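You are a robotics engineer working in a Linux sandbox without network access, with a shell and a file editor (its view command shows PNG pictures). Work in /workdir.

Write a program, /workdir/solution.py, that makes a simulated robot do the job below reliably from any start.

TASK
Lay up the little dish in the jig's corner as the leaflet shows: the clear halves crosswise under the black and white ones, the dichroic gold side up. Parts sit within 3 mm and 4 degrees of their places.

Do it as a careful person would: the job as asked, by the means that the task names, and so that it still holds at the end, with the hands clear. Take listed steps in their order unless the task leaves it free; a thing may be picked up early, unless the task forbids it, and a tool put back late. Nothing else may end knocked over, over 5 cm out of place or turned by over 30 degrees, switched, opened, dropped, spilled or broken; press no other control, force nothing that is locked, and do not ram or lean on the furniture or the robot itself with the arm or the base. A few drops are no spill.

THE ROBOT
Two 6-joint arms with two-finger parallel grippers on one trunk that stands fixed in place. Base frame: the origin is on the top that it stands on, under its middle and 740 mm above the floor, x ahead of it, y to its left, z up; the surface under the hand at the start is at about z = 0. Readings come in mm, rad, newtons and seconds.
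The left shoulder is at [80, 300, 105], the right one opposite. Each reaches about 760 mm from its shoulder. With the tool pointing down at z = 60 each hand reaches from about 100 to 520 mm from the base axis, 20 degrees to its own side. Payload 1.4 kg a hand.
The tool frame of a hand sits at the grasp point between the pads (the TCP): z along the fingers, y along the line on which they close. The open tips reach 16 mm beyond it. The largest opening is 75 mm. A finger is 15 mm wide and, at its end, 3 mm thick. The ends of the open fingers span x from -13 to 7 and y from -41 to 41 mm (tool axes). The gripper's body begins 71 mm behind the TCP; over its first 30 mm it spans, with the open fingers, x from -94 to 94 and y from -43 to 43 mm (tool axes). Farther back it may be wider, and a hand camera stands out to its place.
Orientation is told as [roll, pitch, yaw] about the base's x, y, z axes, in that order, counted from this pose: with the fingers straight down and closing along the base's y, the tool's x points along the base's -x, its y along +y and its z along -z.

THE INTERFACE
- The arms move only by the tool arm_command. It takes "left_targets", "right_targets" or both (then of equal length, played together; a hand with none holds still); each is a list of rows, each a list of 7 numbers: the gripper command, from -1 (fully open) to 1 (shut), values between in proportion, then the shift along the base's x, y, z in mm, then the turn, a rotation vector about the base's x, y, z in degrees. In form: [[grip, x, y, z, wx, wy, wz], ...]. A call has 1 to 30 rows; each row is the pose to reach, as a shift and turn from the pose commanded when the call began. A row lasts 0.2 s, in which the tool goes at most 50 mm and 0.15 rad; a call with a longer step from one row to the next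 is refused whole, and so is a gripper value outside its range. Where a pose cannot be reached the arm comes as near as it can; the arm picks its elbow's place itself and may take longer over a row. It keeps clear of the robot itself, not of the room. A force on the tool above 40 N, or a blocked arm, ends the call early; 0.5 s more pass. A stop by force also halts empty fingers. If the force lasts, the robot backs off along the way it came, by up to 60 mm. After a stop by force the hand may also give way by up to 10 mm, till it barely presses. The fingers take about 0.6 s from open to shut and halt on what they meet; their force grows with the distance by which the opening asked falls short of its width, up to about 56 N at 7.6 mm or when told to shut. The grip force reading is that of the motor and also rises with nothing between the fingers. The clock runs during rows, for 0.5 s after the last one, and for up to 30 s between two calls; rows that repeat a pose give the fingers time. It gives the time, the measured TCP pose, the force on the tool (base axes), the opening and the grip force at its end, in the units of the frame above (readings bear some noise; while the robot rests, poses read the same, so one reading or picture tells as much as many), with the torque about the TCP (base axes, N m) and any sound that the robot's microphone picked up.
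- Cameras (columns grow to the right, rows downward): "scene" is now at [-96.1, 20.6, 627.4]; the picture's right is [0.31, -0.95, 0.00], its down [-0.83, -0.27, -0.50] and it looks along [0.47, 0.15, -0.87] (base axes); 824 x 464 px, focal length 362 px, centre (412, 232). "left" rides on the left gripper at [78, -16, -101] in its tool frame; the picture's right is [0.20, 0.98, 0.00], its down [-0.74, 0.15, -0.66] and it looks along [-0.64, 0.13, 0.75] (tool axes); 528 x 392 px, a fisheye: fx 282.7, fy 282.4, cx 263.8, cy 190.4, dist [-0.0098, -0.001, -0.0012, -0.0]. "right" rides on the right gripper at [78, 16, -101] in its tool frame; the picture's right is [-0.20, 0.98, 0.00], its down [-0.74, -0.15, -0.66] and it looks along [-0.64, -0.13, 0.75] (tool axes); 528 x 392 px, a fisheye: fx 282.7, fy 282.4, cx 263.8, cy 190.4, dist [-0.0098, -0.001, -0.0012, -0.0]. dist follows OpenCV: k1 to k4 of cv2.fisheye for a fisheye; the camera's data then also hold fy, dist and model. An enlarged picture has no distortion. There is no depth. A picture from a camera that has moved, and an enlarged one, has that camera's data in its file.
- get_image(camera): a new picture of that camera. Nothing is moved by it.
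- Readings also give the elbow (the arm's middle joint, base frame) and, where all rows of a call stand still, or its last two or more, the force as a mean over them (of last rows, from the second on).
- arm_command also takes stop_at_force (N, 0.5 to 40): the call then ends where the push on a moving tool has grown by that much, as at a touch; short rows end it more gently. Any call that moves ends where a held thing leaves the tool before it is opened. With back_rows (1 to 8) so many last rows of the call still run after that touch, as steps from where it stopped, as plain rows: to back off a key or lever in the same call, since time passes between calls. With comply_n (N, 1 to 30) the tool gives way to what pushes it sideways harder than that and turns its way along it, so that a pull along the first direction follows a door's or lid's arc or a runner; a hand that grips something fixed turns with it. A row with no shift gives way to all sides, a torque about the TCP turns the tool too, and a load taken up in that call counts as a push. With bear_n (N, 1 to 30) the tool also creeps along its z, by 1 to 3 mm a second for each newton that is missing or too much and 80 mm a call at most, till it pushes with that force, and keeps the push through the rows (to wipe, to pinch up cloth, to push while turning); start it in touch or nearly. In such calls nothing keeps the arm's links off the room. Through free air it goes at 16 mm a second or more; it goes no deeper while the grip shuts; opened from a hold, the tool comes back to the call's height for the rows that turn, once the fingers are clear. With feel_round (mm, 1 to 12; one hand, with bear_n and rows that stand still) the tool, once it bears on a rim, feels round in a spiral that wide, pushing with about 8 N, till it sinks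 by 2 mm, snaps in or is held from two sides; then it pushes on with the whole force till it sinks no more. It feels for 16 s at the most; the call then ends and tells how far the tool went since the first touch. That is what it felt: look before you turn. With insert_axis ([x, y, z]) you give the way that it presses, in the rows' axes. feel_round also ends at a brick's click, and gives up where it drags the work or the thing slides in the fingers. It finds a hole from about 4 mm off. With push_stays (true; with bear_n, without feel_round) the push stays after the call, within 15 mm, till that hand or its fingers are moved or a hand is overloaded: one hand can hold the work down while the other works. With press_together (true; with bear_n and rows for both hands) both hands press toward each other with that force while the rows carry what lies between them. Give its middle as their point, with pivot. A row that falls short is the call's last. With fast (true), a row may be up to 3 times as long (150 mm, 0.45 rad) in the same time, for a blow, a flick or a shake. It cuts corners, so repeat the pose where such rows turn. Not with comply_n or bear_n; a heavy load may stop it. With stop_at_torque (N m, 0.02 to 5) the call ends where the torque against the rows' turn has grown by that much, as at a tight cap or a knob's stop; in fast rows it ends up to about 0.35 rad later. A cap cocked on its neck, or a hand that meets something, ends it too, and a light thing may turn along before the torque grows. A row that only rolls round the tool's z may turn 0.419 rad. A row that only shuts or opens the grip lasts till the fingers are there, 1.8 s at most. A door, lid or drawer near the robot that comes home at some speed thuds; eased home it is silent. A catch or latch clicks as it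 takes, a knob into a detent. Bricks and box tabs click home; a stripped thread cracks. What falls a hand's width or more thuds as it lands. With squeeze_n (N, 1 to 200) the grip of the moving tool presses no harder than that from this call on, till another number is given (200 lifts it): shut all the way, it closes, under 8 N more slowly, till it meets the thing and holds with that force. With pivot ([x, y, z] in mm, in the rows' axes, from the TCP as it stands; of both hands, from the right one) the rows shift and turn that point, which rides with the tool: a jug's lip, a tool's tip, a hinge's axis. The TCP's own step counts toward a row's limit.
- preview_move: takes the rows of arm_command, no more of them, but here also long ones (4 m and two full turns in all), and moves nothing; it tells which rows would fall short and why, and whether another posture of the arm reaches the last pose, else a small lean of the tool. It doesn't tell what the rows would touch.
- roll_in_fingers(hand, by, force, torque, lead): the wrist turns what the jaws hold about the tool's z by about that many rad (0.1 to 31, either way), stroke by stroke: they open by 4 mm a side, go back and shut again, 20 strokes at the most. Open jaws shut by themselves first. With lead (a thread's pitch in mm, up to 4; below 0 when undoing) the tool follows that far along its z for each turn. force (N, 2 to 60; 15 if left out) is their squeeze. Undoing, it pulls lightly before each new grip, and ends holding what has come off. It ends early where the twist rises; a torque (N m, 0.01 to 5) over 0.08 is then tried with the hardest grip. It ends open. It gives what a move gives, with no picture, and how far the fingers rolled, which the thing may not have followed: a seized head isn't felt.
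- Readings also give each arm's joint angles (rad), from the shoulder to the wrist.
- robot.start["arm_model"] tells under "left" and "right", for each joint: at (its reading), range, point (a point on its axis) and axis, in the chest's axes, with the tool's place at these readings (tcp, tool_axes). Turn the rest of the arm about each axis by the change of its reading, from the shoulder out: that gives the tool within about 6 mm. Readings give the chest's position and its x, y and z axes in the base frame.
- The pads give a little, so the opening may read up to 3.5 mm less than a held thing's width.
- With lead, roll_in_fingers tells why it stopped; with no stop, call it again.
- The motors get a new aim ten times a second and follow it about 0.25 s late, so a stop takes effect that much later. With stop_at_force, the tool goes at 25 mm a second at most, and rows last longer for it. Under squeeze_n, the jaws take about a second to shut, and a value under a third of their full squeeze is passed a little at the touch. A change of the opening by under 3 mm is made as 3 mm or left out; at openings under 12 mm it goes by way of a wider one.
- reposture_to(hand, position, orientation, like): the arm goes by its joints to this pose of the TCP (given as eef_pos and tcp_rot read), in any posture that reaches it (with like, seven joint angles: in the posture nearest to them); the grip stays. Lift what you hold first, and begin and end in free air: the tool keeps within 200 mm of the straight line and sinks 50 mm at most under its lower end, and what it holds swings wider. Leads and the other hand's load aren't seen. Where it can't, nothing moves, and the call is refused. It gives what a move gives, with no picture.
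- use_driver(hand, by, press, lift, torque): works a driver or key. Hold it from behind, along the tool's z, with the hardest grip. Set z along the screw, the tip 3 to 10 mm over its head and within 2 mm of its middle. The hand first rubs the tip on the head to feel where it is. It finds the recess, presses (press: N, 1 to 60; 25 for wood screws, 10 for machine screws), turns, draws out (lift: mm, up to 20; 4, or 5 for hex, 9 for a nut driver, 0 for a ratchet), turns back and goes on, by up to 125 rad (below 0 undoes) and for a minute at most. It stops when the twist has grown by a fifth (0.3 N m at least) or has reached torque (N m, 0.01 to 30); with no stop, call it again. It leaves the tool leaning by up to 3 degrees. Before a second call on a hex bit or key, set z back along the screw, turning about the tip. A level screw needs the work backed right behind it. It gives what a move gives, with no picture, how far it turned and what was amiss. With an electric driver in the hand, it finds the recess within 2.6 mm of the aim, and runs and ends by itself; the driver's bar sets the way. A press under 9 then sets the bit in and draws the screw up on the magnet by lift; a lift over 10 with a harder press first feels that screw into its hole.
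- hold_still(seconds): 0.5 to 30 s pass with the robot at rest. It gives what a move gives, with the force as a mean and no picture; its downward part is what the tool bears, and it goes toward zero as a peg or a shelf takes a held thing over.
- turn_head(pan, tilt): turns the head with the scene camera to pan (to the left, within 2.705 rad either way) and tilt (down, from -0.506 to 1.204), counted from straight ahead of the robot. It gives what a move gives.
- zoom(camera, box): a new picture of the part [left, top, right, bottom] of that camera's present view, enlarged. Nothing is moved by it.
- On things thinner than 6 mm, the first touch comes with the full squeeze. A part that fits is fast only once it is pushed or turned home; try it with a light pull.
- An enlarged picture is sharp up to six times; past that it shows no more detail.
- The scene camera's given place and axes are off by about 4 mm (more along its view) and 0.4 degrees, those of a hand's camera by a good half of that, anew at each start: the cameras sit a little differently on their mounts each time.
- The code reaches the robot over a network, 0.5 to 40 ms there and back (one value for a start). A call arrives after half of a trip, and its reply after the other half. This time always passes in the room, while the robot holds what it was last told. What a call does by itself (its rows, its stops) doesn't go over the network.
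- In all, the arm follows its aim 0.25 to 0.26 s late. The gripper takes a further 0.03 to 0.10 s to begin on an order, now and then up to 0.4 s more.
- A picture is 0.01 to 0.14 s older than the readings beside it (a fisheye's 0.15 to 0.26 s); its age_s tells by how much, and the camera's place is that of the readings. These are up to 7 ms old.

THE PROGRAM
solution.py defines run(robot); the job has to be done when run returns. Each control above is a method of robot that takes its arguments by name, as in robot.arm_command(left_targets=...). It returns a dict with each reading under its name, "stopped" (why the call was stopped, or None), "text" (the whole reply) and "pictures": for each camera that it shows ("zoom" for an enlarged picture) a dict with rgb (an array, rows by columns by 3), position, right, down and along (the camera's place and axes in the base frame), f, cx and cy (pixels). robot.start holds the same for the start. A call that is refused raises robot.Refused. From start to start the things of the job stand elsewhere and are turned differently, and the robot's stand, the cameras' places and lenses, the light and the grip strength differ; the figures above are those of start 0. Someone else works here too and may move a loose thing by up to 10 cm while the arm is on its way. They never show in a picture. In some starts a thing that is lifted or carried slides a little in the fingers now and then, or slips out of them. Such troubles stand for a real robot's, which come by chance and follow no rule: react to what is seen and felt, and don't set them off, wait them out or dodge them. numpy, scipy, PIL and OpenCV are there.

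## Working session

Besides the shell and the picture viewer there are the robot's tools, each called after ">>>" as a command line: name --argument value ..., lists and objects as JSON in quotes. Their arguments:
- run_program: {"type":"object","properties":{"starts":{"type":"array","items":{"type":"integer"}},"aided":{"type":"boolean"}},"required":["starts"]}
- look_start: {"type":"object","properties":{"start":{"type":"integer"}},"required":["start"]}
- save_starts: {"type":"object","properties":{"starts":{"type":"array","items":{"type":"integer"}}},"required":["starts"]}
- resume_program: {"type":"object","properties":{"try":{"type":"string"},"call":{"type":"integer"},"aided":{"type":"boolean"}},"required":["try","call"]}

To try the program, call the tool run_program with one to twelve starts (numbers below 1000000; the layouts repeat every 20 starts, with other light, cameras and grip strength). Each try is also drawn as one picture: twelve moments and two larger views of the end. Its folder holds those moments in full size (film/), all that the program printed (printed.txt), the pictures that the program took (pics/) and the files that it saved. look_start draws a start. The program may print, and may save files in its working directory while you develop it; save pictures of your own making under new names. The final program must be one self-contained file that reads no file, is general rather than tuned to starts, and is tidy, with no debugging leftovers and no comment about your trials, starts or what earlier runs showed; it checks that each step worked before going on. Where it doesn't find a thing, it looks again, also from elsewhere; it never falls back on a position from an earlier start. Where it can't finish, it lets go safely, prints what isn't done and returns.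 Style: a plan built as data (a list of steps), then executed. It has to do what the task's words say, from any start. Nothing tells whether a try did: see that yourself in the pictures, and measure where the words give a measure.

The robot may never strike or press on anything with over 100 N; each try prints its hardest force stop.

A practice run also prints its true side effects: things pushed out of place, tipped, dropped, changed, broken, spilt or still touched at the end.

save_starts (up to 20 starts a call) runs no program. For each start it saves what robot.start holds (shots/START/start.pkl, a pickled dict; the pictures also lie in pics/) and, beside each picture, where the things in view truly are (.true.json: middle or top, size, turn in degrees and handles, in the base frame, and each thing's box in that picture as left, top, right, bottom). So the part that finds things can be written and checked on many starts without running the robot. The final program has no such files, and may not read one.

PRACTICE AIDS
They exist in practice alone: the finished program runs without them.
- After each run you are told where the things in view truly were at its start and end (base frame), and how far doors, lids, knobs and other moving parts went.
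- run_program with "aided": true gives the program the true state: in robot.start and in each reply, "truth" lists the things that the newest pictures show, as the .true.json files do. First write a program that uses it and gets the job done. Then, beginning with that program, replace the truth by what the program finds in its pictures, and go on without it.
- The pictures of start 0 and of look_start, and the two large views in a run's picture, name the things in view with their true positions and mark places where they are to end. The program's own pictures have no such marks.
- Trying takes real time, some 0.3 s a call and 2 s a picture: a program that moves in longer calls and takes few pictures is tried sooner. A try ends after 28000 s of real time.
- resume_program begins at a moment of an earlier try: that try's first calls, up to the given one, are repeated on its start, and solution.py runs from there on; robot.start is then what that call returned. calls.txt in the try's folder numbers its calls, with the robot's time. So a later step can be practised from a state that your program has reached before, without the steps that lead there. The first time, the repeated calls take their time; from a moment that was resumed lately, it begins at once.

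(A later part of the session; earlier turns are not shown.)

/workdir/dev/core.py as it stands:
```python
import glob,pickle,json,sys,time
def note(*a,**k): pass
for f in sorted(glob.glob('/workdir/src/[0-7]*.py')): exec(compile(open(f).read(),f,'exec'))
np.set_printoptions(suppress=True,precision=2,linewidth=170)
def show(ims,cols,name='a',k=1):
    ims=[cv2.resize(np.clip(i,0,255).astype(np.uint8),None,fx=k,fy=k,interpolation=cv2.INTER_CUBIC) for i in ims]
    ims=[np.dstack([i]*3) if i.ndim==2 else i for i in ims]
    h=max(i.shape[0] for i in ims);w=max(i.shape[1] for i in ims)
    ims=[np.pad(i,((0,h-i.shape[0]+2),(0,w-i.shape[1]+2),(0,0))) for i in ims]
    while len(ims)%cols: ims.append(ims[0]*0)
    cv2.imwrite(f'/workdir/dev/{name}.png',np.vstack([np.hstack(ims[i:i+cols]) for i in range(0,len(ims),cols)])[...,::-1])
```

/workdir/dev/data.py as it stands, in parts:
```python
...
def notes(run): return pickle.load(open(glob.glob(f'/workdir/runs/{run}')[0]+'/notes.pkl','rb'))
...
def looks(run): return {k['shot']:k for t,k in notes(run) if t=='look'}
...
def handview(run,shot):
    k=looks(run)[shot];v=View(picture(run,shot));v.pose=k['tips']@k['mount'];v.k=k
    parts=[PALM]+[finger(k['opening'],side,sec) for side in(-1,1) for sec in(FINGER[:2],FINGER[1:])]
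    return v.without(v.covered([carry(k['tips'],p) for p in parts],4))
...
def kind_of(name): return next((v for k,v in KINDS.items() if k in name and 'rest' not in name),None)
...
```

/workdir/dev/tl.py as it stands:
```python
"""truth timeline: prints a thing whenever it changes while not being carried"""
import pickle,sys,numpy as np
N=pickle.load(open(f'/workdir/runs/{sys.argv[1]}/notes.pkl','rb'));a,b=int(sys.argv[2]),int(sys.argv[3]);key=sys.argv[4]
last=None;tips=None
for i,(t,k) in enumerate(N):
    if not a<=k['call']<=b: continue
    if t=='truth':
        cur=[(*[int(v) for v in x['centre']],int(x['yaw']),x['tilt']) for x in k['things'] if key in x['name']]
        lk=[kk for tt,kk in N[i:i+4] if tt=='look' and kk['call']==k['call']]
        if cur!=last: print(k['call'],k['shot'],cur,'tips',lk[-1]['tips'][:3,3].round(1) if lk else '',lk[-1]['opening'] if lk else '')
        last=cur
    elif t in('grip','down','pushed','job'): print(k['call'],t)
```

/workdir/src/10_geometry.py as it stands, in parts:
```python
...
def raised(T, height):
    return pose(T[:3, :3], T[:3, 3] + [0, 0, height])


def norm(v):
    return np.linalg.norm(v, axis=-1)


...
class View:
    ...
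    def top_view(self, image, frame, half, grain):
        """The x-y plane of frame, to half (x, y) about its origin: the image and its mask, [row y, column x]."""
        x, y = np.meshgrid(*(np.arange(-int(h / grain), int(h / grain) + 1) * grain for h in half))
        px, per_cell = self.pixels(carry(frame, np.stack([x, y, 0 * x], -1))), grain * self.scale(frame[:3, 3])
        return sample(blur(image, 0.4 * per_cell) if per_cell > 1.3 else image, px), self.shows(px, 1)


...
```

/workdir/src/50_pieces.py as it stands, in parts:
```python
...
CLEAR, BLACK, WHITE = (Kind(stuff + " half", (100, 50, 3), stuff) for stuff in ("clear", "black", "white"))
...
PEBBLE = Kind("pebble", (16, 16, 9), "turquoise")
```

```bash
cd /workdir && cat > dev/t40.py <<'EOF'
"""things that changed place while no hand was near"""
exec(open('/workdir/dev/data.py').read())
for d in sorted(glob.glob(f'/workdir/runs/{sys.argv[1]}')):
    run=os.path.basename(d)
    if not os.path.exists(d+'/notes.pkl'): continue
    N=notes(run);known={};touched=set()
    for t,k in N:
        if t in('gripped',): touched.add(kind_of(k['name']))
        if t=='truth':
            for x in k['things']:
                kd=kind_of(x['name'])
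                if kd in touched: continue
                L=known.setdefault(x['name'],[]);c=np.array(x['centre'])
                if all(norm(c-p)>8 for p in L):
                    if len(L)>=(2 if kd in(CLEAR,PEBBLE) else 1) or (kd and c[2] not in(21,23)): print(run,k['call'],x['name'],[p.astype(int).tolist() for p in L],'->',c,x['yaw'],x['tilt'])
                    L.append(c)
EOF
python3 dev/t40.py '01[0-8]_*' | cut -c1-200; cat runs/018_start113/printed.txt | head -30
```

```text
010_start1 22 clear glass half [[318, 377, 21], [327, 287, 21]] -> [327. 288.  55.] -84.0 1
010_start1 24 clear glass half [[318, 377, 21], [327, 287, 21], [327, 288, 55]] -> [351.  43.  52.] -180.0 1
010_start1 26 clear glass half [[318, 377, 21], [327, 287, 21], [327, 288, 55], [351, 43, 52]] -> [354.  43.  29.] 179.0 1
010_start1 32 clear glass half [[318, 377, 21], [327, 287, 21], [327, 288, 55], [351, 43, 52], [354, 43, 29]] -> [356.  49.  19.] -180.0 1
010_start1 58 clear glass half [[318, 377, 21], [327, 287, 21], [327, 288, 55], [351, 43, 52], [354, 43, 29], [356, 49, 19]] -> [365.  46.  14.] 180.0 0
010_start1 114 clear glass half [[318, 377, 21], [327, 287, 21], [327, 288, 55], [351, 43, 52], [354, 43, 29], [356, 49, 19], [365, 46, 14]] -> [316. 378.  53.] -84.0 0
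010_start1 116 clear glass half [[318, 377, 21], [327, 287, 21], [327, 288, 55], [351, 43, 52], [354, 43, 29], [356, 49, 19], [365, 46, 14], [316, 378, 53]] -> [300.  40.  51.] -179.0 0
010_start1 119 clear glass half [[318, 377, 21], [327, 287, 21], [327, 288, 55], [351, 43, 52], [354, 43, 29], [356, 49, 19], [365, 46, 14], [316, 378, 53], [300, 40, 51]] -> [304.  44.  27.] 179.0 0
010_start1 124 clear glass half [[318, 377, 21], [327, 287, 21], [327, 288, 55], [351, 43, 52], [354, 43, 29], [356, 49, 19], [365, 46, 14], [316, 378, 53], [300, 40, 51], [304, 44, 27]] -> [308.  48.
010_start1 155 clear glass half [[318, 377, 21], [327, 287, 21], [327, 288, 55], [351, 43, 52], [354, 43, 29], [356, 49, 19], [365, 46, 14], [316, 378, 53], [300, 40, 51], [304, 44, 27], [308, 48, 20]
010_start1 232 white glass half [[281, -171, 21]] -> [ 281. -173.   50.] -66.0 0
010_start1 234 white glass half [[281, -171, 21], [281, -173, 50]] -> [344.  17.  61.] -90.0 1
010_start1 238 white glass half [[281, -171, 21], [281, -173, 50], [344, 17, 61]] -> [337.  16.  27.] -91.0 0
010_start1 245 white glass half [[281, -171, 21], [281, -173, 50], [344, 17, 61], [337, 16, 27]] -> [337.  18.  18.] -90.0 1
010_start1 267 white glass half [[281, -171, 21], [281, -173, 50], [344, 17, 61], [337, 16, 27], [337, 18, 18]] -> [336.  27.  16.] -90.0 0
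010_start1 304 broad dichroic bar [[342, -234, 21]] -> [ 339. -235.   51.] -66.0 1
010_start1 306 broad dichroic bar [[342, -234, 21], [339, -235, 51]] -> [367. -57.  60.] 22.0 7
010_start1 307 broad dichroic bar [[342, -234, 21], [339, -235, 51], [367, -57, 60]] -> [379.  76.  64.] 90.0 3
010_start1 309 broad dichroic bar [[342, -234, 21], [339, -235, 51], [367, -57, 60], [379, 76, 64]] -> [378.  77.  25.] 90.0 2
010_start1 318 broad dichroic bar [[342, -234, 21], [339, -235, 51], [367, -57, 60], [379, 76, 64], [378, 77, 25]] -> [377.  79.  17.] 90.0 0
010_start1 342 slim dichroic bar [[287, -259, 21]] -> [ 286. -258.   50.] -66.0 0
010_start1 344 slim dichroic bar [[287, -259, 21], [286, -258, 50]] -> [302. -68.  57.] 25.0 3
010_start1 345 slim dichroic bar [[287, -259, 21], [286, -258, 50], [302, -68, 57]] -> [312.  69.  57.] 89.0 1
010_start1 347 slim dichroic bar [[287, -259, 21], [286, -258, 50], [302, -68, 57], [312, 69, 57]] -> [303.  72.  25.] 90.0 0
010_start1 351 slim dichroic bar [[287, -259, 21], [286, -258, 50], [302, -68, 57], [312, 69, 57], [303, 72, 25]] -> [302.  78.  33.] 90.0 1
010_start1 358 slim dichroic bar [[287, -259, 21], [286, -258, 50], [302, -68, 57], [312, 69, 57], [303, 72, 25], [302, 78, 33]] -> [303.  75.  16.] 90.0 0
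010_start1 383 dichroic oblong [[371, -298, 21]] -> [ 371. -297.   52.] -66.0 0
010_start1 385 dichroic oblong [[371, -298, 21], [371, -297, 52]] -> [362. -63.  57.] 34.0 5
010_start1 386 dichroic oblong [[371, -298, 21], [371, -297, 52], [362, -63, 57]] -> [357.  71.  60.] 90.0 1
010_start1 389 dichroic oblong [[371, -298, 21], [371, -297, 52], [362, -63, 57], [357, 71, 60]] -> [349.  74.  24.] 90.0 1
010_start1 435 little dichroic square [[316, -322, 21]] -> [ 317. -321.   53.] -66.0 2
010_start1 437 little dichroic square [[316, -322, 21], [317, -321, 53]] -> [325. -92.  56.] 25.0 5
010_start1 438 little dichroic square [[316, -322, 21], [317, -321, 53], [325, -92, 56]] -> [333.  69.  58.] 90.0 4
010_start1 441 little dichroic square [[316, -322, 21], [317, -321, 53], [325, -92, 56], [333, 69, 58]] -> [320.  73.  22.] 90.0 3
010_start1 445 little dichroic square [[316, -322, 21], [317, -321, 53], [325, -92, 56], [333, 69, 58], [320, 73, 22]] -> [322.  77.  29.] 90.0 3
010_start1 475 turquoise frit pebble [[394, -349, 23], [339, -373, 23]] -> [ 392. -349.   57.] -67.0 7
010_start1 477 turquoise frit pebble [[394, -349, 23], [339, -373, 23], [392, -349, 57]] -> [380. -86.  64.] 44.0 7
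010_start1 478 turquoise frit pebble [[394, -349, 23], [339, -373, 23], [392, -349, 57], [380, -86, 64]] -> [375.  22.  66.] 89.0 7
010_start1 482 turquoise frit pebble [[394, -349, 23], [339, -373, 23], [392, -349, 57], [380, -86, 64], [375, 22, 66]] -> [364.  24.  34.] 89.0 7
010_start1 490 turquoise frit pebble [[394, -349, 23], [339, -373, 23], [392, -349, 57], [380, -86, 64], [375, 22, 66], [364, 24, 34]] -> [366.  26.  25.] 89.0 7
010_start1 509 turquoise frit pebble [[394, -349, 23], [339, -373, 23], [392, -349, 57], [380, -86, 64], [375, 22, 66], [364, 24, 34], [366, 26, 25]] -> [ 339. -375.   56.] -66.0 1
010_start1 511 turquoise frit pebble [[394, -349, 23], [339, -373, 23], [392, -349, 57], [380, -86, 64], [375, 22, 66], [364, 24, 34], [366, 26, 25], [339, -375, 56]] -> [331. -93.  65.] 45.0 1
010_start1 512 turquoise frit pebble [[394, -349, 23], [339, -373, 23], [392, -349, 57], [380, -86, 64], [375, 22, 66], [364, 24, 34], [366, 26, 25], [339, -375, 56], [331, -93, 65]] -> [323.  21.  62
010_start1 516 turquoise frit pebble [[394, -349, 23], [339, -373, 23], [392, -349, 57], [380, -86, 64], [375, 22, 66], [364, 24, 34], [366, 26, 25], [339, -375, 56], [331, -93, 65], [323, 21, 62]] ->
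010_start1 529 turquoise frit pebble [[394, -349, 23], [339, -373, 23], [392, -349, 57], [380, -86, 64], [375, 22, 66], [364, 24, 34], [366, 26, 25], [339, -375, 56], [331, -93, 65], [323, 21, 62], [3
010_start12 22 clear glass half [[274, 355, 21], [246, 270, 21]] -> [247. 270.  55.] -108.0 1
010_start12 24 clear glass half [[274, 355, 21], [246, 270, 21], [247, 270, 55]] -> [347.  -6.  46.] -179.0 0
010_start12 27 clear glass half [[274, 355, 21], [246, 270, 21], [247, 270, 55], [347, -6, 46]] -> [353.  -6.  26.] 180.0 0
010_start12 34 clear glass half [[274, 355, 21], [246, 270, 21], [247, 270, 55], [347, -6, 46], [353, -6, 26]] -> [357.  -4.  16.] -179.0 0
010_start12 50 clear glass half [[274, 355, 21], [246, 270, 21], [247, 270, 55], [347, -6, 46], [353, -6, 26], [357, -4, 16]] -> [365.  -3.  14.] 180.0 0
010_start12 58 clear glass half [[274, 355, 21], [246, 270, 21], [247, 270, 55], [347, -6, 46], [353, -6, 26], [357, -4, 16], [365, -3, 14]] -> [309. -26.  14.] -179.0 0
010_start12 100 clear glass half [[274, 355, 21], [246, 270, 21], [247, 270, 55], [347, -6, 46], [353, -6, 26], [357, -4, 16], [365, -3, 14], [309, -26, 14]] -> [274. 355.  56.] -108.0 0
010_start12 102 clear glass half [[274, 355, 21], [246, 270, 21], [247, 270, 55], [347, -6, 46], [353, -6, 26], [357, -4, 16], [365, -3, 14], [309, -26, 14], [274, 355, 56]] -> [297.  -7.  50.] -180.0
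010_start12 105 clear glass half [[274, 355, 21], [246, 270, 21], [247, 270, 55], [347, -6, 46], [353, -6, 26], [357, -4, 16], [365, -3, 14], [309, -26, 14], [274, 355, 56], [297, -7, 50]] -> [302.  -
010_start12 116 clear glass half [[274, 355, 21], [246, 270, 21], [247, 270, 55], [347, -6, 46], [353, -6, 26], [357, -4, 16], [365, -3, 14], [309, -26, 14], [274, 355, 56], [297, -7, 50], [302, -4, 2
010_start12 168 clear glass half [[274, 355, 21], [246, 270, 21], [247, 270, 55], [347, -6, 46], [353, -6, 26], [357, -4, 16], [365, -3, 14], [309, -26, 14], [274, 355, 56], [297, -7, 50], [302, -4, 2
010_start12 186 black glass half [[218, 184, 21]] -> [218. 184.  53.] -108.0 0
010_start12 188 black glass half [[218, 184, 21], [218, 184, 53]] -> [337.  17.  51.] -90.0 1
010_start12 191 black glass half [[218, 184, 21], [218, 184, 53], [337, 17, 51]] -> [335.  15.  31.] -90.0 0
010_start12 196 black glass half [[218, 184, 21], [218, 184, 53], [337, 17, 51], [335, 15, 31]] -> [337.  17.  21.] -91.0 1
010_start12 225 black glass half [[218, 184, 21], [218, 184, 53], [337, 17, 51], [335, 15, 31], [337, 17, 21]] -> [333.  28.  19.] -89.0 0
010_start12 239 black glass half [[218, 184, 21], [218, 184, 53], [337, 17, 51], [335, 15, 31], [337, 17, 21], [333, 28, 19]] -> [343.  27.  19.] -90.0 0
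010_start12 263 white glass half [[322, -216, 21]] -> [ 322. -216.   50.] -93.0 0
010_start12 265 white glass half [[322, -216, 21], [322, -216, 50]] -> [342. -38.  57.] -90.0 0
010_start12 267 white glass half [[322, -216, 21], [322, -216, 50], [342, -38, 57]] -> [337. -35.  30.] -90.0 1
010_start12 272 white glass half [[322, -216, 21], [322, -216, 50], [342, -38, 57], [337, -35, 30]] -> [335. -33.  21.] -90.0 1
010_start12 293 white glass half [[322, -216, 21], [322, -216, 50], [342, -38, 57], [337, -35, 30], [335, -33, 21]] -> [335. -24.  19.] -89.0 0
010_start12 309 clear glass half [[274, 355, 21], [246, 270, 21], [247, 270, 55], [347, -6, 46], [353, -6, 26], [357, -4, 16], [365, -3, 14], [309, -26, 14], [274, 355, 56], [297, -7, 50], [302, -4, 2
010_start12 360 slim dichroic bar [[287, -295, 21]] -> [ 286. -295.   54.] -94.0 1
010_start12 362 slim dichroic bar [[287, -295, 21], [286, -295, 54]] -> [ 302. -120.   59.] 11.0 0
010_start12 363 slim dichroic bar [[287, -295, 21], [286, -295, 54], [302, -120, 59]] -> [315.  16.  61.] 90.0 1
010_start12 365 slim dichroic bar [[287, -295, 21], [286, -295, 54], [302, -120, 59], [315, 16, 61]] -> [303.  23.  30.] 90.0 1
010_start12 376 slim dichroic bar [[287, -295, 21], [286, -295, 54], [302, -120, 59], [315, 16, 61], [303, 23, 30]] -> [302.  25.  22.] 90.0 0
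010_start12 400 dichroic oblong [[342, -369, 21]] -> [ 342. -369.   50.] -94.0 1
010_start12 402 dichroic oblong [[342, -369, 21], [342, -369, 50]] -> [ 353. -148.   57.] 11.0 1
010_start12 403 dichroic oblong [[342, -369, 21], [342, -369, 50], [353, -148, 57]] -> [359.  23.  58.] 90.0 1
010_start12 405 dichroic oblong [[342, -369, 21], [342, -369, 50], [353, -148, 57], [359, 23, 58]] -> [351.  23.  26.] 90.0 2
010_start12 434 little dichroic square [[282, -365, 21]] -> [ 282. -366.   51.] -94.0 0
010_start12 436 little dichroic square [[282, -365, 21], [282, -366, 51]] -> [ 314. -148.   58.] 11.0 1
010_start12 437 little dichroic square [[282, -365, 21], [282, -366, 51], [314, -148, 58]] -> [336.  19.  60.] 90.0 1
010_start12 439 little dichroic square [[282, -365, 21], [282, -366, 51], [314, -148, 58], [336, 19, 60]] -> [322.  24.  26.] 90.0 1
010_start12 468 turquoise frit pebble [[339, -425, 23], [279, -421, 23]] -> [ 339. -425.   56.] -94.0 0
010_start12 470 turquoise frit pebble [[339, -425, 23], [279, -421, 23], [339, -425, 56]] -> [ 364. -163.   62.] 29.0 1
010_start12 471 turquoise frit pebble [[339, -425, 23], [279, -421, 23], [339, -425, 56], [364, -163, 62]] -> [376. -29.  64.] 90.0 1
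010_start12 473 turquoise frit pebble [[339, -425, 23], [279, -421, 23], [339, -425, 56], [364, -163, 62], [376, -29, 64]] -> [365. -27.  32.] 91.0 1
010_start12 509 turquoise frit pebble [[339, -425, 23], [279, -421, 23], [339, -425, 56], [364, -163, 62], [376, -29, 64], [365, -27, 32]] -> [ 277. -421.   56.] -91.0 0
010_start12 511 turquoise frit pebble [[339, -425, 23], [279, -421, 23], [339, -425, 56], [364, -163, 62], [376, -29, 64], [365, -27, 32], [277, -421, 56]] -> [ 311. -162.   62.] 31.0 1
010_start12 512 turquoise frit pebble [[339, -425, 23], [279, -421, 23], [339, -425, 56], [364, -163, 62], [376, -29, 64], [365, -27, 32], [277, -421, 56], [311, -162, 62]] -> [328. -30.  63.] 92.0 1
010_start12 514 turquoise frit pebble [[339, -425, 23], [279, -421, 23], [339, -425, 56], [364, -163, 62], [376, -29, 64], [365, -27, 32], [277, -421, 56], [311, -162, 62], [328, -30, 63]] -> [316. -2
010_start12 518 turquoise frit pebble [[339, -425, 23], [279, -421, 23], [339, -425, 56], [364, -163, 62], [376, -29, 64], [365, -27, 32], [277, -421, 56], [311, -162, 62], [328, -30, 63], [316, -26, 
010_start12 518 turquoise frit pebble [[339, -425, 23], [279, -421, 23], [339, -425, 56], [364, -163, 62], [376, -29, 64], [365, -27, 32], [277, -421, 56], [311, -162, 62], [328, -30, 63], [316, -26, 
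010_start18 27 clear glass half [[257, 379, 21], [296, 298, 21]] -> [294. 298.  51.] -65.0 1
010_start18 29 clear glass half [[257, 379, 21], [296, 298, 21], [294, 298, 51]] -> [358.  52.  55.] -179.0 1
010_start18 31 clear glass half [[257, 379, 21], [296, 298, 21], [294, 298, 51], [358, 52, 55]] -> [357.  48.  24.] -180.0 1
010_start18 33 clear glass half [[257, 379, 21], [296, 298, 21], [294, 298, 51], [358, 52, 55], [357, 48, 24]] -> [356.  49.  15.] 180.0 0
010_start18 59 clear glass half [[257, 379, 21], [296, 298, 21], [294, 298, 51], [358, 52, 55], [357, 48, 24], [356, 49, 15]] -> [365.  46.  14.] 180.0 0
010_start18 111 clear glass half [[257, 379, 21], [296, 298, 21], [294, 298, 51], [358, 52, 55], [357, 48, 24], [356, 49, 15], [365, 46, 14]] -> [254. 379.  52.] -65.0 0
010_start18 113 clear glass half [[257, 379, 21], [296, 298, 21], [294, 298, 51], [358, 52, 55], [357, 48, 24], [356, 49, 15], [365, 46, 14], [254, 379, 52]] -> [313.  59.  53.] -180.0 1
010_start18 116 clear glass half [[257, 379, 21], [296, 298, 21], [294, 298, 51], [358, 52, 55], [357, 48, 24], [356, 49, 15], [365, 46, 14], [254, 379, 52], [313, 59, 53]] -> [309.  47.  28.] 180.0 1
010_start18 119 clear glass half [[257, 379, 21], [296, 298, 21], [294, 298, 51], [358, 52, 55], [357, 48, 24], [356, 49, 15], [365, 46, 14], [254, 379, 52], [313, 59, 53], [309, 47, 28]] -> [305.  47
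010_start18 145 clear glass half [[257, 379, 21], [296, 298, 21], [294, 298, 51], [358, 52, 55], [357, 48, 24], [356, 49, 15], [365, 46, 14], [254, 379, 52], [313, 59, 53], [309, 47, 28], [305, 47, 16
010_start18 197 black glass half [[335, 217, 21]] -> [335. 216.  50.] -65.0 0
010_start18 199 black glass half [[335, 217, 21], [335, 216, 50]] -> [337.  69.  59.] -90.0 0
010_start18 202 black glass half [[335, 217, 21], [335, 216, 50], [337, 69, 59]] -> [334.  67.  27.] -90.0 1
010_start18 213 black glass half [[335, 217, 21], [335, 216, 50], [337, 69, 59], [334, 67, 27]] -> [336.  66.  18.] -90.0 1
010_start18 233 black glass half [[335, 217, 21], [335, 216, 50], [337, 69, 59], [334, 67, 27], [336, 66, 18]] -> [336.  75.  16.] -90.0 0
010_start18 282 white glass half [[404, -121, 21]] -> [ 405. -121.   49.] -106.0 0
010_start18 284 white glass half [[404, -121, 21], [405, -121, 49]] -> [333.  16.  55.] -90.0 1
010_start18 287 white glass half [[404, -121, 21], [405, -121, 49], [333, 16, 55]] -> [334.  19.  30.] -90.0 1
010_start18 293 white glass half [[404, -121, 21], [405, -121, 49], [333, 16, 55], [334, 19, 30]] -> [335.  17.  22.] -90.0 2
010_start18 335 white glass half [[404, -121, 21], [405, -121, 49], [333, 16, 55], [334, 19, 30], [335, 17, 22]] -> [340.  20.  16.] -90.0 0
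< truncated lines 112-337 >
...[329, -313, 57], [365, -53, 67], [360, -56, 4], [280, -342, 58]] -> [ 303. -163.   65.] 20.0 0
011_start29 281 turquoise frit pebble [[331, -313, 23], [279, -343, 23], [329, -313, 57], [365, -53, 67], [360, -56, 4], [280, -342, 58], [303, -163, 65]] -> [ 302. -163.    4.] 20.0 0
011_start33 33 clear glass half [[223, 87, 21], [202, 0, 21]] -> [204.   8.  21.] -103.0 0
011_start33 58 clear glass half [[223, 87, 21], [202, 0, 21], [204, 8, 21]] -> [222.  88.  52.] -103.0 0
011_start33 61 clear glass half [[223, 87, 21], [202, 0, 21], [204, 8, 21], [222, 88, 52]] -> [ 307. -199.   60.] -179.0 1
011_start33 65 clear glass half [[223, 87, 21], [202, 0, 21], [204, 8, 21], [222, 88, 52], [307, -199, 60]] -> [ 308. -204.   29.] -180.0 1
011_start33 68 clear glass half [[223, 87, 21], [202, 0, 21], [204, 8, 21], [222, 88, 52], [307, -199, 60], [308, -204, 29]] -> [ 306. -205.   20.] 180.0 0
011_start33 90 clear glass half [[223, 87, 21], [202, 0, 21], [204, 8, 21], [222, 88, 52], [307, -199, 60], [308, -204, 29], [306, -205, 20]] -> [ 313. -200.   14.] -179.0 0
011_start33 110 black glass half [[181, -88, 21]] -> [181. -89.  56.] -103.0 0
011_start33 112 black glass half [[181, -88, 21], [181, -89, 56]] -> [ 337. -177.   64.] -90.0 1
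011_start33 115 black glass half [[181, -88, 21], [181, -89, 56], [337, -177, 64]] -> [ 337. -183.   33.] -90.0 1
011_start33 118 black glass half [[181, -88, 21], [181, -89, 56], [337, -177, 64], [337, -183, 33]] -> [ 336. -184.   23.] -90.0 1
011_start33 134 black glass half [[181, -88, 21], [181, -89, 56], [337, -177, 64], [337, -183, 33], [336, -184, 23]] -> [ 339. -175.   16.] -90.0 0
011_start33 156 white glass half [[303, -376, 21]] -> [ 302. -375.   52.] -80.0 0
011_start33 158 white glass half [[303, -376, 21], [302, -375, 52]] -> [ 337. -239.   61.] -90.0 1
011_start33 161 white glass half [[303, -376, 21], [302, -375, 52], [337, -239, 61]] -> [ 337. -234.   32.] -90.0 1
011_start33 163 white glass half [[303, -376, 21], [302, -375, 52], [337, -239, 61], [337, -234, 32]] -> [ 336. -233.   24.] -90.0 1
011_start33 174 white glass half [[303, -376, 21], [302, -375, 52], [337, -239, 61], [337, -234, 32], [336, -233, 24]] -> [ 336. -232.   16.] -90.0 0
011_start33 202 broad dichroic bar [[347, -452, 21]] -> [ 347. -451.   53.] -80.0 0
011_start33 204 broad dichroic bar [[347, -452, 21], [347, -451, 53]] -> [ 377. -185.   62.] -90.0 0
011_start33 207 broad dichroic bar [[347, -452, 21], [347, -451, 53], [377, -185, 62]] -> [ 376. -176.   33.] -90.0 0
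011_start33 210 broad dichroic bar [[347, -452, 21], [347, -451, 53], [377, -185, 62], [376, -176, 33]] -> [ 376. -176.   23.] -90.0 1
011_start33 238 slim dichroic bar [[288, -462, 21]] -> [ 288. -462.   52.] -80.0 0
011_start33 240 slim dichroic bar [[288, -462, 21], [288, -462, 52]] -> [ 307. -183.   60.] -90.0 1
011_start33 244 slim dichroic bar [[288, -462, 21], [288, -462, 52], [307, -183, 60]] -> [ 304. -174.   29.] -90.0 0
011_start33 252 slim dichroic bar [[288, -462, 21], [288, -462, 52], [307, -183, 60], [304, -174, 29]] -> [ 304. -172.   19.] -90.0 0
011_start33 279 dichroic oblong [[359, -521, 21]] -> [ 358. -520.   53.] -80.0 1
011_start33 281 dichroic oblong [[359, -521, 21], [358, -520, 53]] -> [ 350. -183.   62.] -90.0 1
011_start33 285 dichroic oblong [[359, -521, 21], [358, -520, 53], [350, -183, 62]] -> [ 350. -176.   32.] -90.0 1
011_start33 289 dichroic oblong [[359, -521, 21], [358, -520, 53], [350, -183, 62], [350, -176, 32]] -> [ 349. -174.   24.] -90.0 1
011_start33 312 little dichroic square [[300, -531, 21]] -> [ 298. -532.   55.] -80.0 4
011_start33 314 little dichroic square [[300, -531, 21], [298, -532, 55]] -> [ 326. -186.   65.] -90.0 5
011_start33 319 little dichroic square [[300, -531, 21], [298, -532, 55], [326, -186, 65]] -> [ 323. -176.   34.] -90.0 5
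011_start33 321 little dichroic square [[300, -531, 21], [298, -532, 55], [326, -186, 65], [323, -176, 34]] -> [ 322. -174.   25.] -90.0 5
011_start33 358 turquoise frit pebble [[369, -576, 23], [310, -586, 23]] -> [ 369. -576.   58.] -80.0 0
011_start33 360 turquoise frit pebble [[369, -576, 23], [310, -586, 23], [369, -576, 58]] -> [ 366. -232.   65.] -90.0 0
011_start33 363 turquoise frit pebble [[369, -576, 23], [310, -586, 23], [369, -576, 58], [366, -232, 65]] -> [ 365. -225.   35.] -91.0 0
011_start33 365 turquoise frit pebble [[369, -576, 23], [310, -586, 23], [369, -576, 58], [366, -232, 65], [365, -225, 35]] -> [ 365. -224.   26.] -91.0 1
011_start33 396 turquoise frit pebble [[369, -576, 23], [310, -586, 23], [369, -576, 58], [366, -232, 65], [365, -225, 35], [365, -224, 26]] -> [ 308. -587.   55.] -81.0 5
011_start33 399 turquoise frit pebble [[369, -576, 23], [310, -586, 23], [369, -576, 58], [366, -232, 65], [365, -225, 35], [365, -224, 26], [308, -587, 55]] -> [ 314. -303.   65.] -89.0 3
011_start33 400 turquoise frit pebble [[369, -576, 23], [310, -586, 23], [369, -576, 58], [366, -232, 65], [365, -225, 35], [365, -224, 26], [308, -587, 55], [314, -303, 65]] -> [ 316. -233.   63.] -9
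011_start33 403 turquoise frit pebble [[369, -576, 23], [310, -586, 23], [369, -576, 58], [366, -232, 65], [365, -225, 35], [365, -224, 26], [308, -587, 55], [314, -303, 65], [316, -233, 63]] -> [ 316
011_start33 406 turquoise frit pebble [[369, -576, 23], [310, -586, 23], [369, -576, 58], [366, -232, 65], [365, -225, 35], [365, -224, 26], [308, -587, 55], [314, -303, 65], [316, -233, 63], [316, -2
011_start34 26 clear glass half [[312, 382, 21], [271, 302, 21]] -> [271. 302.  55.] -117.0 0
011_start34 28 clear glass half [[312, 382, 21], [271, 302, 21], [271, 302, 55]] -> [303.  59.  48.] -175.0 0
011_start34 30 clear glass half [[312, 382, 21], [271, 302, 21], [271, 302, 55], [303, 59, 48]] -> [302.  60.  17.] -176.0 3
011_start34 50 clear glass half [[312, 382, 21], [271, 302, 21], [271, 302, 55], [303, 59, 48], [302, 60, 17]] -> [312. 382.  55.] -117.0 0
011_start34 52 clear glass half [[312, 382, 21], [271, 302, 21], [271, 302, 55], [303, 59, 48], [302, 60, 17], [312, 382, 55]] -> [270. 144.  54.] -161.0 0
011_start34 54 clear glass half [[312, 382, 21], [271, 302, 21], [271, 302, 55], [303, 59, 48], [302, 60, 17], [312, 382, 55], [270, 144, 54]] -> [271. 139.  23.] -161.0 1
011_start34 75 clear glass half [[312, 382, 21], [271, 302, 21], [271, 302, 55], [303, 59, 48], [302, 60, 17], [312, 382, 55], [270, 144, 54], [271, 139, 23]] -> [271. 136.  39.] -161.0 21
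011_start34 75 black glass half [[230, 222, 21]] -> [229. 223.  52.] -117.0 0
011_start34 77 clear glass half [[312, 382, 21], [271, 302, 21], [271, 302, 55], [303, 59, 48], [302, 60, 17], [312, 382, 55], [270, 144, 54], [271, 139, 23], [271, 136, 39]] -> [303.  30.  34.] 166.0
011_start34 77 black glass half [[230, 222, 21], [229, 223, 52]] -> [274. 107.  52.] -97.0 0
011_start34 79 clear glass half [[312, 382, 21], [271, 302, 21], [271, 302, 55], [303, 59, 48], [302, 60, 17], [312, 382, 55], [270, 144, 54], [271, 139, 23], [271, 136, 39], [303, 30, 34]] -> [301.  
011_start34 79 black glass half [[230, 222, 21], [229, 223, 52], [274, 107, 52]] -> [274. 131.  14.] -90.0 30
011_start34 102 white glass half [[195, -191, 21]] -> [ 194. -191.   52.] -62.0 0
011_start34 104 white glass half [[195, -191, 21], [194, -191, 52]] -> [ 230. -111.   54.] -73.0 1
011_start34 106 white glass half [[195, -191, 21], [194, -191, 52], [230, -111, 54]] -> [ 227. -107.    2.] -74.0 0
011_start34 128 broad dichroic bar [[260, -249, 21]] -> [ 259. -249.   52.] -62.0 1
011_start34 130 broad dichroic bar [[260, -249, 21], [259, -249, 52]] -> [ 271. -198.   54.] -38.0 1
011_start34 131 broad dichroic bar [[260, -249, 21], [259, -249, 52], [271, -198, 54]] -> [ 298. -171.    2.] -71.0 0
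011_start34 152 little dichroic square [[239, -339, 21]] -> [ 238. -339.   55.] -62.0 0
011_start34 154 little dichroic square [[239, -339, 21], [238, -339, 55]] -> [261. -89.  56.] 29.0 0
011_start34 155 little dichroic square [[239, -339, 21], [238, -339, 55], [261, -89, 56]] -> [273.  37.  57.] 75.0 1
011_start34 157 little dichroic square [[239, -339, 21], [238, -339, 55], [261, -89, 56], [273, 37, 57]] -> [244.  42.  14.] -58.0 180
011_start34 174 turquoise frit pebble [[319, -361, 23], [266, -389, 23]] -> [ 266. -389.   58.] -62.0 1
011_start34 176 turquoise frit pebble [[319, -361, 23], [266, -389, 23], [266, -389, 58]] -> [270. -23.  60.] 71.0 1
011_start34 178 turquoise frit pebble [[319, -361, 23], [266, -389, 23], [266, -389, 58], [270, -23, 60]] -> [270. -21.  16.] 71.0 0
011_start35 26 clear glass half [[299, 339, 21], [258, 259, 21]] -> [258. 259.  53.] -116.0 0
011_start35 28 clear glass half [[299, 339, 21], [258, 259, 21], [258, 259, 53]] -> [361.   0.  65.] -180.0 0
011_start35 32 clear glass half [[299, 339, 21], [258, 259, 21], [258, 259, 53], [361, 0, 65]] -> [354.   0.  24.] 180.0 0
011_start35 41 clear glass half [[299, 339, 21], [258, 259, 21], [258, 259, 53], [361, 0, 65], [354, 0, 24]] -> [356.  -4.  15.] 180.0 0
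011_start35 86 clear glass half [[299, 339, 21], [258, 259, 21], [258, 259, 53], [361, 0, 65], [354, 0, 24], [356, -4, 15]] -> [300. 339.  53.] -117.0 0
011_start35 88 clear glass half [[299, 339, 21], [258, 259, 21], [258, 259, 53], [361, 0, 65], [354, 0, 24], [356, -4, 15], [300, 339, 53]] -> [318.   8.  61.] -180.0 1
011_start35 92 clear glass half [[299, 339, 21], [258, 259, 21], [258, 259, 53], [361, 0, 65], [354, 0, 24], [356, -4, 15], [300, 339, 53], [318, 8, 61]] -> [307.   0.  24.] 180.0 1
011_start35 107 clear glass half [[299, 339, 21], [258, 259, 21], [258, 259, 53], [361, 0, 65], [354, 0, 24], [356, -4, 15], [300, 339, 53], [318, 8, 61], [307, 0, 24]] -> [308.  -5.  14.] 180.0 0
011_start35 138 black glass half [[218, 179, 21]] -> [217. 181.  54.] -117.0 1
011_start35 140 black glass half [[218, 179, 21], [217, 181, 54]] -> [337.  11.  68.] -90.0 1
011_start35 145 black glass half [[218, 179, 21], [217, 181, 54], [337, 11, 68]] -> [335.  14.  30.] -90.0 0
011_start35 151 black glass half [[218, 179, 21], [217, 181, 54], [337, 11, 68], [335, 14, 30]] -> [335.  18.  21.] -90.0 1
011_start35 202 white glass half [[234, -157, 21]] -> [ 233. -158.   53.] -99.0 1
011_start35 204 white glass half [[234, -157, 21], [233, -158, 53]] -> [ 277. -123.   18.] -26.0 5
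011_start35 238 broad dichroic bar [[250, -243, 21]] -> [ 249. -244.   54.] -99.0 0
011_start35 240 broad dichroic bar [[250, -243, 21], [249, -244, 54]] -> [ 312. -104.   60.] -3.0 5
011_start35 241 broad dichroic bar [[250, -243, 21], [249, -244, 54], [312, -104, 60]] -> [370.  29.  68.] 90.0 0
011_start35 246 broad dichroic bar [[250, -243, 21], [249, -244, 54], [312, -104, 60], [370, 29, 68]] -> [377.  29.  39.] 91.0 0
011_start35 247 broad dichroic bar [[250, -243, 21], [249, -244, 54], [312, -104, 60], [370, 29, 68], [377, 29, 39]] -> [376.  28.  28.] 91.0 1
011_start35 251 black glass half [[218, 179, 21], [217, 181, 54], [337, 11, 68], [335, 14, 30], [335, 18, 21]] -> [340.  22.  16.] -90.0 0
011_start35 251 broad dichroic bar [[250, -243, 21], [249, -244, 54], [312, -104, 60], [370, 29, 68], [377, 29, 39], [376, 28, 28]] -> [377.  28.  20.] 91.0 1
011_start35 273 slim dichroic bar [[191, -234, 21]] -> [ 190. -234.   53.] -99.0 2
011_start35 275 slim dichroic bar [[191, -234, 21], [190, -234, 53]] -> [245. -95.  60.] 0.0 2
011_start35 276 slim dichroic bar [[191, -234, 21], [190, -234, 53], [245, -95, 60]] -> [292.  27.  65.] 90.0 3
011_start35 280 slim dichroic bar [[191, -234, 21], [190, -234, 53], [245, -95, 60], [292, 27, 65]] -> [302.  26.  33.] 90.0 3
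011_start35 285 slim dichroic bar [[191, -234, 21], [190, -234, 53], [245, -95, 60], [292, 27, 65], [302, 26, 33]] -> [303.  25.  24.] 90.0 3
011_start35 310 dichroic oblong [[239, -312, 21]] -> [ 237. -312.   53.] -99.0 2
011_start35 312 dichroic oblong [[239, -312, 21], [237, -312, 53]] -> [ 291. -143.   60.] -5.0 2
011_start35 313 dichroic oblong [[239, -312, 21], [237, -312, 53], [291, -143, 60]] -> [343.  26.  70.] 90.0 3
011_start35 317 dichroic oblong [[239, -312, 21], [237, -312, 53], [291, -143, 60], [343, 26, 70]] -> [348.  27.  31.] 90.0 3
011_start35 321 dichroic oblong [[239, -312, 21], [237, -312, 53], [291, -143, 60], [343, 26, 70], [348, 27, 31]] -> [349.  25.  20.] 90.0 2
011_start35 347 little dichroic square [[180, -303, 21]] -> [ 179. -302.   55.] -99.0 0
011_start35 349 little dichroic square [[180, -303, 21], [179, -302, 55]] -> [ 248. -139.   62.] -5.0 0
011_start35 350 little dichroic square [[180, -303, 21], [179, -302, 55], [248, -139, 62]] -> [315.  26.  67.] 89.0 0
011_start35 353 little dichroic square [[180, -303, 21], [179, -302, 55], [248, -139, 62], [315, 26, 67]] -> [321.  26.  32.] 90.0 0
011_start35 358 little dichroic square [[180, -303, 21], [179, -302, 55], [248, -139, 62], [315, 26, 67], [321, 26, 32]] -> [323.  25.  24.] 90.0 0
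011_start35 384 turquoise frit pebble [[231, -368, 23], [171, -358, 23]] -> [ 229. -366.   58.] -99.0 1
011_start35 386 turquoise frit pebble [[231, -368, 23], [171, -358, 23], [229, -366, 58]] -> [ 303. -180.   64.] 6.0 2
011_start35 387 turquoise frit pebble [[231, -368, 23], [171, -358, 23], [229, -366, 58], [303, -180, 64]] -> [363. -27.  69.] 89.0 1
011_start35 390 turquoise frit pebble [[231, -368, 23], [171, -358, 23], [229, -366, 58], [303, -180, 64], [363, -27, 69]] -> [365. -23.  37.] 91.0 1
011_start35 393 turquoise frit pebble [[231, -368, 23], [171, -358, 23], [229, -366, 58], [303, -180, 64], [363, -27, 69], [365, -23, 37]] -> [365. -22.  28.] 90.0 2
011_start35 405 turquoise frit pebble [[231, -368, 23], [171, -358, 23], [229, -366, 58], [303, -180, 64], [363, -27, 69], [365, -23, 37], [365, -22, 28]] -> [364. -24.  19.] 90.0 0
011_start35 425 turquoise frit pebble [[231, -368, 23], [171, -358, 23], [229, -366, 58], [303, -180, 64], [363, -27, 69], [365, -23, 37], [365, -22, 28], [364, -24, 19]] -> [ 170. -358.   59.] -99.0 
011_start35 427 turquoise frit pebble [[231, -368, 23], [171, -358, 23], [229, -366, 58], [303, -180, 64], [363, -27, 69], [365, -23, 37], [365, -22, 28], [364, -24, 19], [170, -358, 59]] -> [ 252. -1
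011_start35 428 turquoise frit pebble [[231, -368, 23], [171, -358, 23], [229, -366, 58], [303, -180, 64], [363, -27, 69], [365, -23, 37], [365, -22, 28], [364, -24, 19], [170, -358, 59], [252, -173, 
011_start35 431 turquoise frit pebble [[231, -368, 23], [171, -358, 23], [229, -366, 58], [303, -180, 64], [363, -27, 69], [365, -23, 37], [365, -22, 28], [364, -24, 19], [170, -358, 59], [252, -173, 
011_start35 437 turquoise frit pebble [[231, -368, 23], [171, -358, 23], [229, -366, 58], [303, -180, 64], [363, -27, 69], [365, -23, 37], [365, -22, 28], [364, -24, 19], [170, -358, 59], [252, -173, 
018_start110 434 turquoise frit pebble [[170, -201, 23], [116, -176, 23]] -> [ 167. -211.   20.] -92.0 45
Starting over with this step: the broad bar slipped out of the fingers.
Starting over with this step: the square isn't where it was.
The dish is laid up.
```

```bash
cd /workdir && grep -n -i "squeeze" runs/011_start34/solution.py | head; grep -n -i "squeeze" runs/012_start20/solution.py | head -3; python3 dev/tl.py 011_start34 0 200 square | tail -5 | cut -c1-150; python3 dev/tl.py 011_start29 200 300 pebble | cut -c1-150; grep -c . runs/011_start34/calls.txt; sed -n 150,158p runs/011_start34/calls.txt | cut -c1-250
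```

```text
700:        a.set_grip(0,squeeze_n=15);a.set_grip(0);note('grip',opening=a.opening,force=a.reply[a.side+'_finger_force']);a.look(R)
1096:SQUEEZE = 15.0
1242:        arm.set_grip(0, squeeze_n=SQUEEZE)
156 58 [(273, 38, 55, 75, 1)] tips  
157 58 [(244, 42, 14, -58, 180)] tips  
162 job
162 job
172 grip
200 73 [(331, -313, 23, -60, 0), (279, -343, 23, -60, 0)] tips [ 308.2 -267.2   18.5] 20.2
212 job
227 grip
237 job
249 90 [(330, -313, 24, -60, 0), (279, -343, 23, -60, 0)] tips  
250 grip
252 91 [(329, -313, 57, -60, 0), (279, -343, 23, -60, 0)] tips  
254 92 [(365, -53, 67, 61, 2), (279, -343, 23, -60, 0)] tips  
255 92 [(363, -52, 67, 62, 2), (279, -343, 23, -60, 0)] tips  
256 92 [(360, -56, 4, 62, 0), (279, -343, 23, -60, 0)] tips  
262 job
273 99 [(360, -56, 4, 62, 0), (279, -343, 24, -60, 0)] tips  
274 grip
276 100 [(360, -56, 4, 62, 0), (280, -342, 58, -60, 0)] tips  
278 101 [(360, -56, 4, 62, 0), (303, -163, 65, 20, 0)] tips  
279 101 [(360, -56, 4, 62, 0), (303, -163, 64, 20, 0)] tips  
280 101 [(360, -56, 4, 62, 0), (302, -163, 63, 20, 1)] tips  
281 101 [(360, -56, 4, 62, 0), (302, -163, 4, 20, 0)] tips  
186
150 161.2 s arm_command
151 161.2 s get_image
152 162.6 s arm_command
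153 162.6 s get_image
154 167.4 s arm_command
155 171.0 s arm_command
156 171.9 s arm_command
157 173.4 s arm_command
158 174.8 s arm_command
```

```bash
cd /workdir && cat > dev/t41.py <<'EOF'
exec(open('/workdir/dev/data.py').read())
ims=[]
for run in sys.argv[1:]:
    N=notes(run);L=looks(run)
    g=[k for t,k in N if t=='grasp']
    for name in('square','oblong'):
        c=[k for k in g if k['name']==name][0];sh=min(s for s in L if s>c['shot']);v=handview(run,sh);F=v.k['fixture']
        im,seen=v.top_view(v.rgb,raised(F,19),(135,62),.25);im=np.clip(im*2.2,0,255).astype(np.uint8).copy()
        for x in range(-130,131,10):
            for y in range(-60,61,10): cv2.circle(im,(int((x+135)*4),int((y+62)*4)),1,(255,0,0) if x%50 and y else (255,255,0),-1)
        ims.append(im)
show(ims,1)
EOF
python3 dev/t41.py 018_start116
```

```text
(no output)
```

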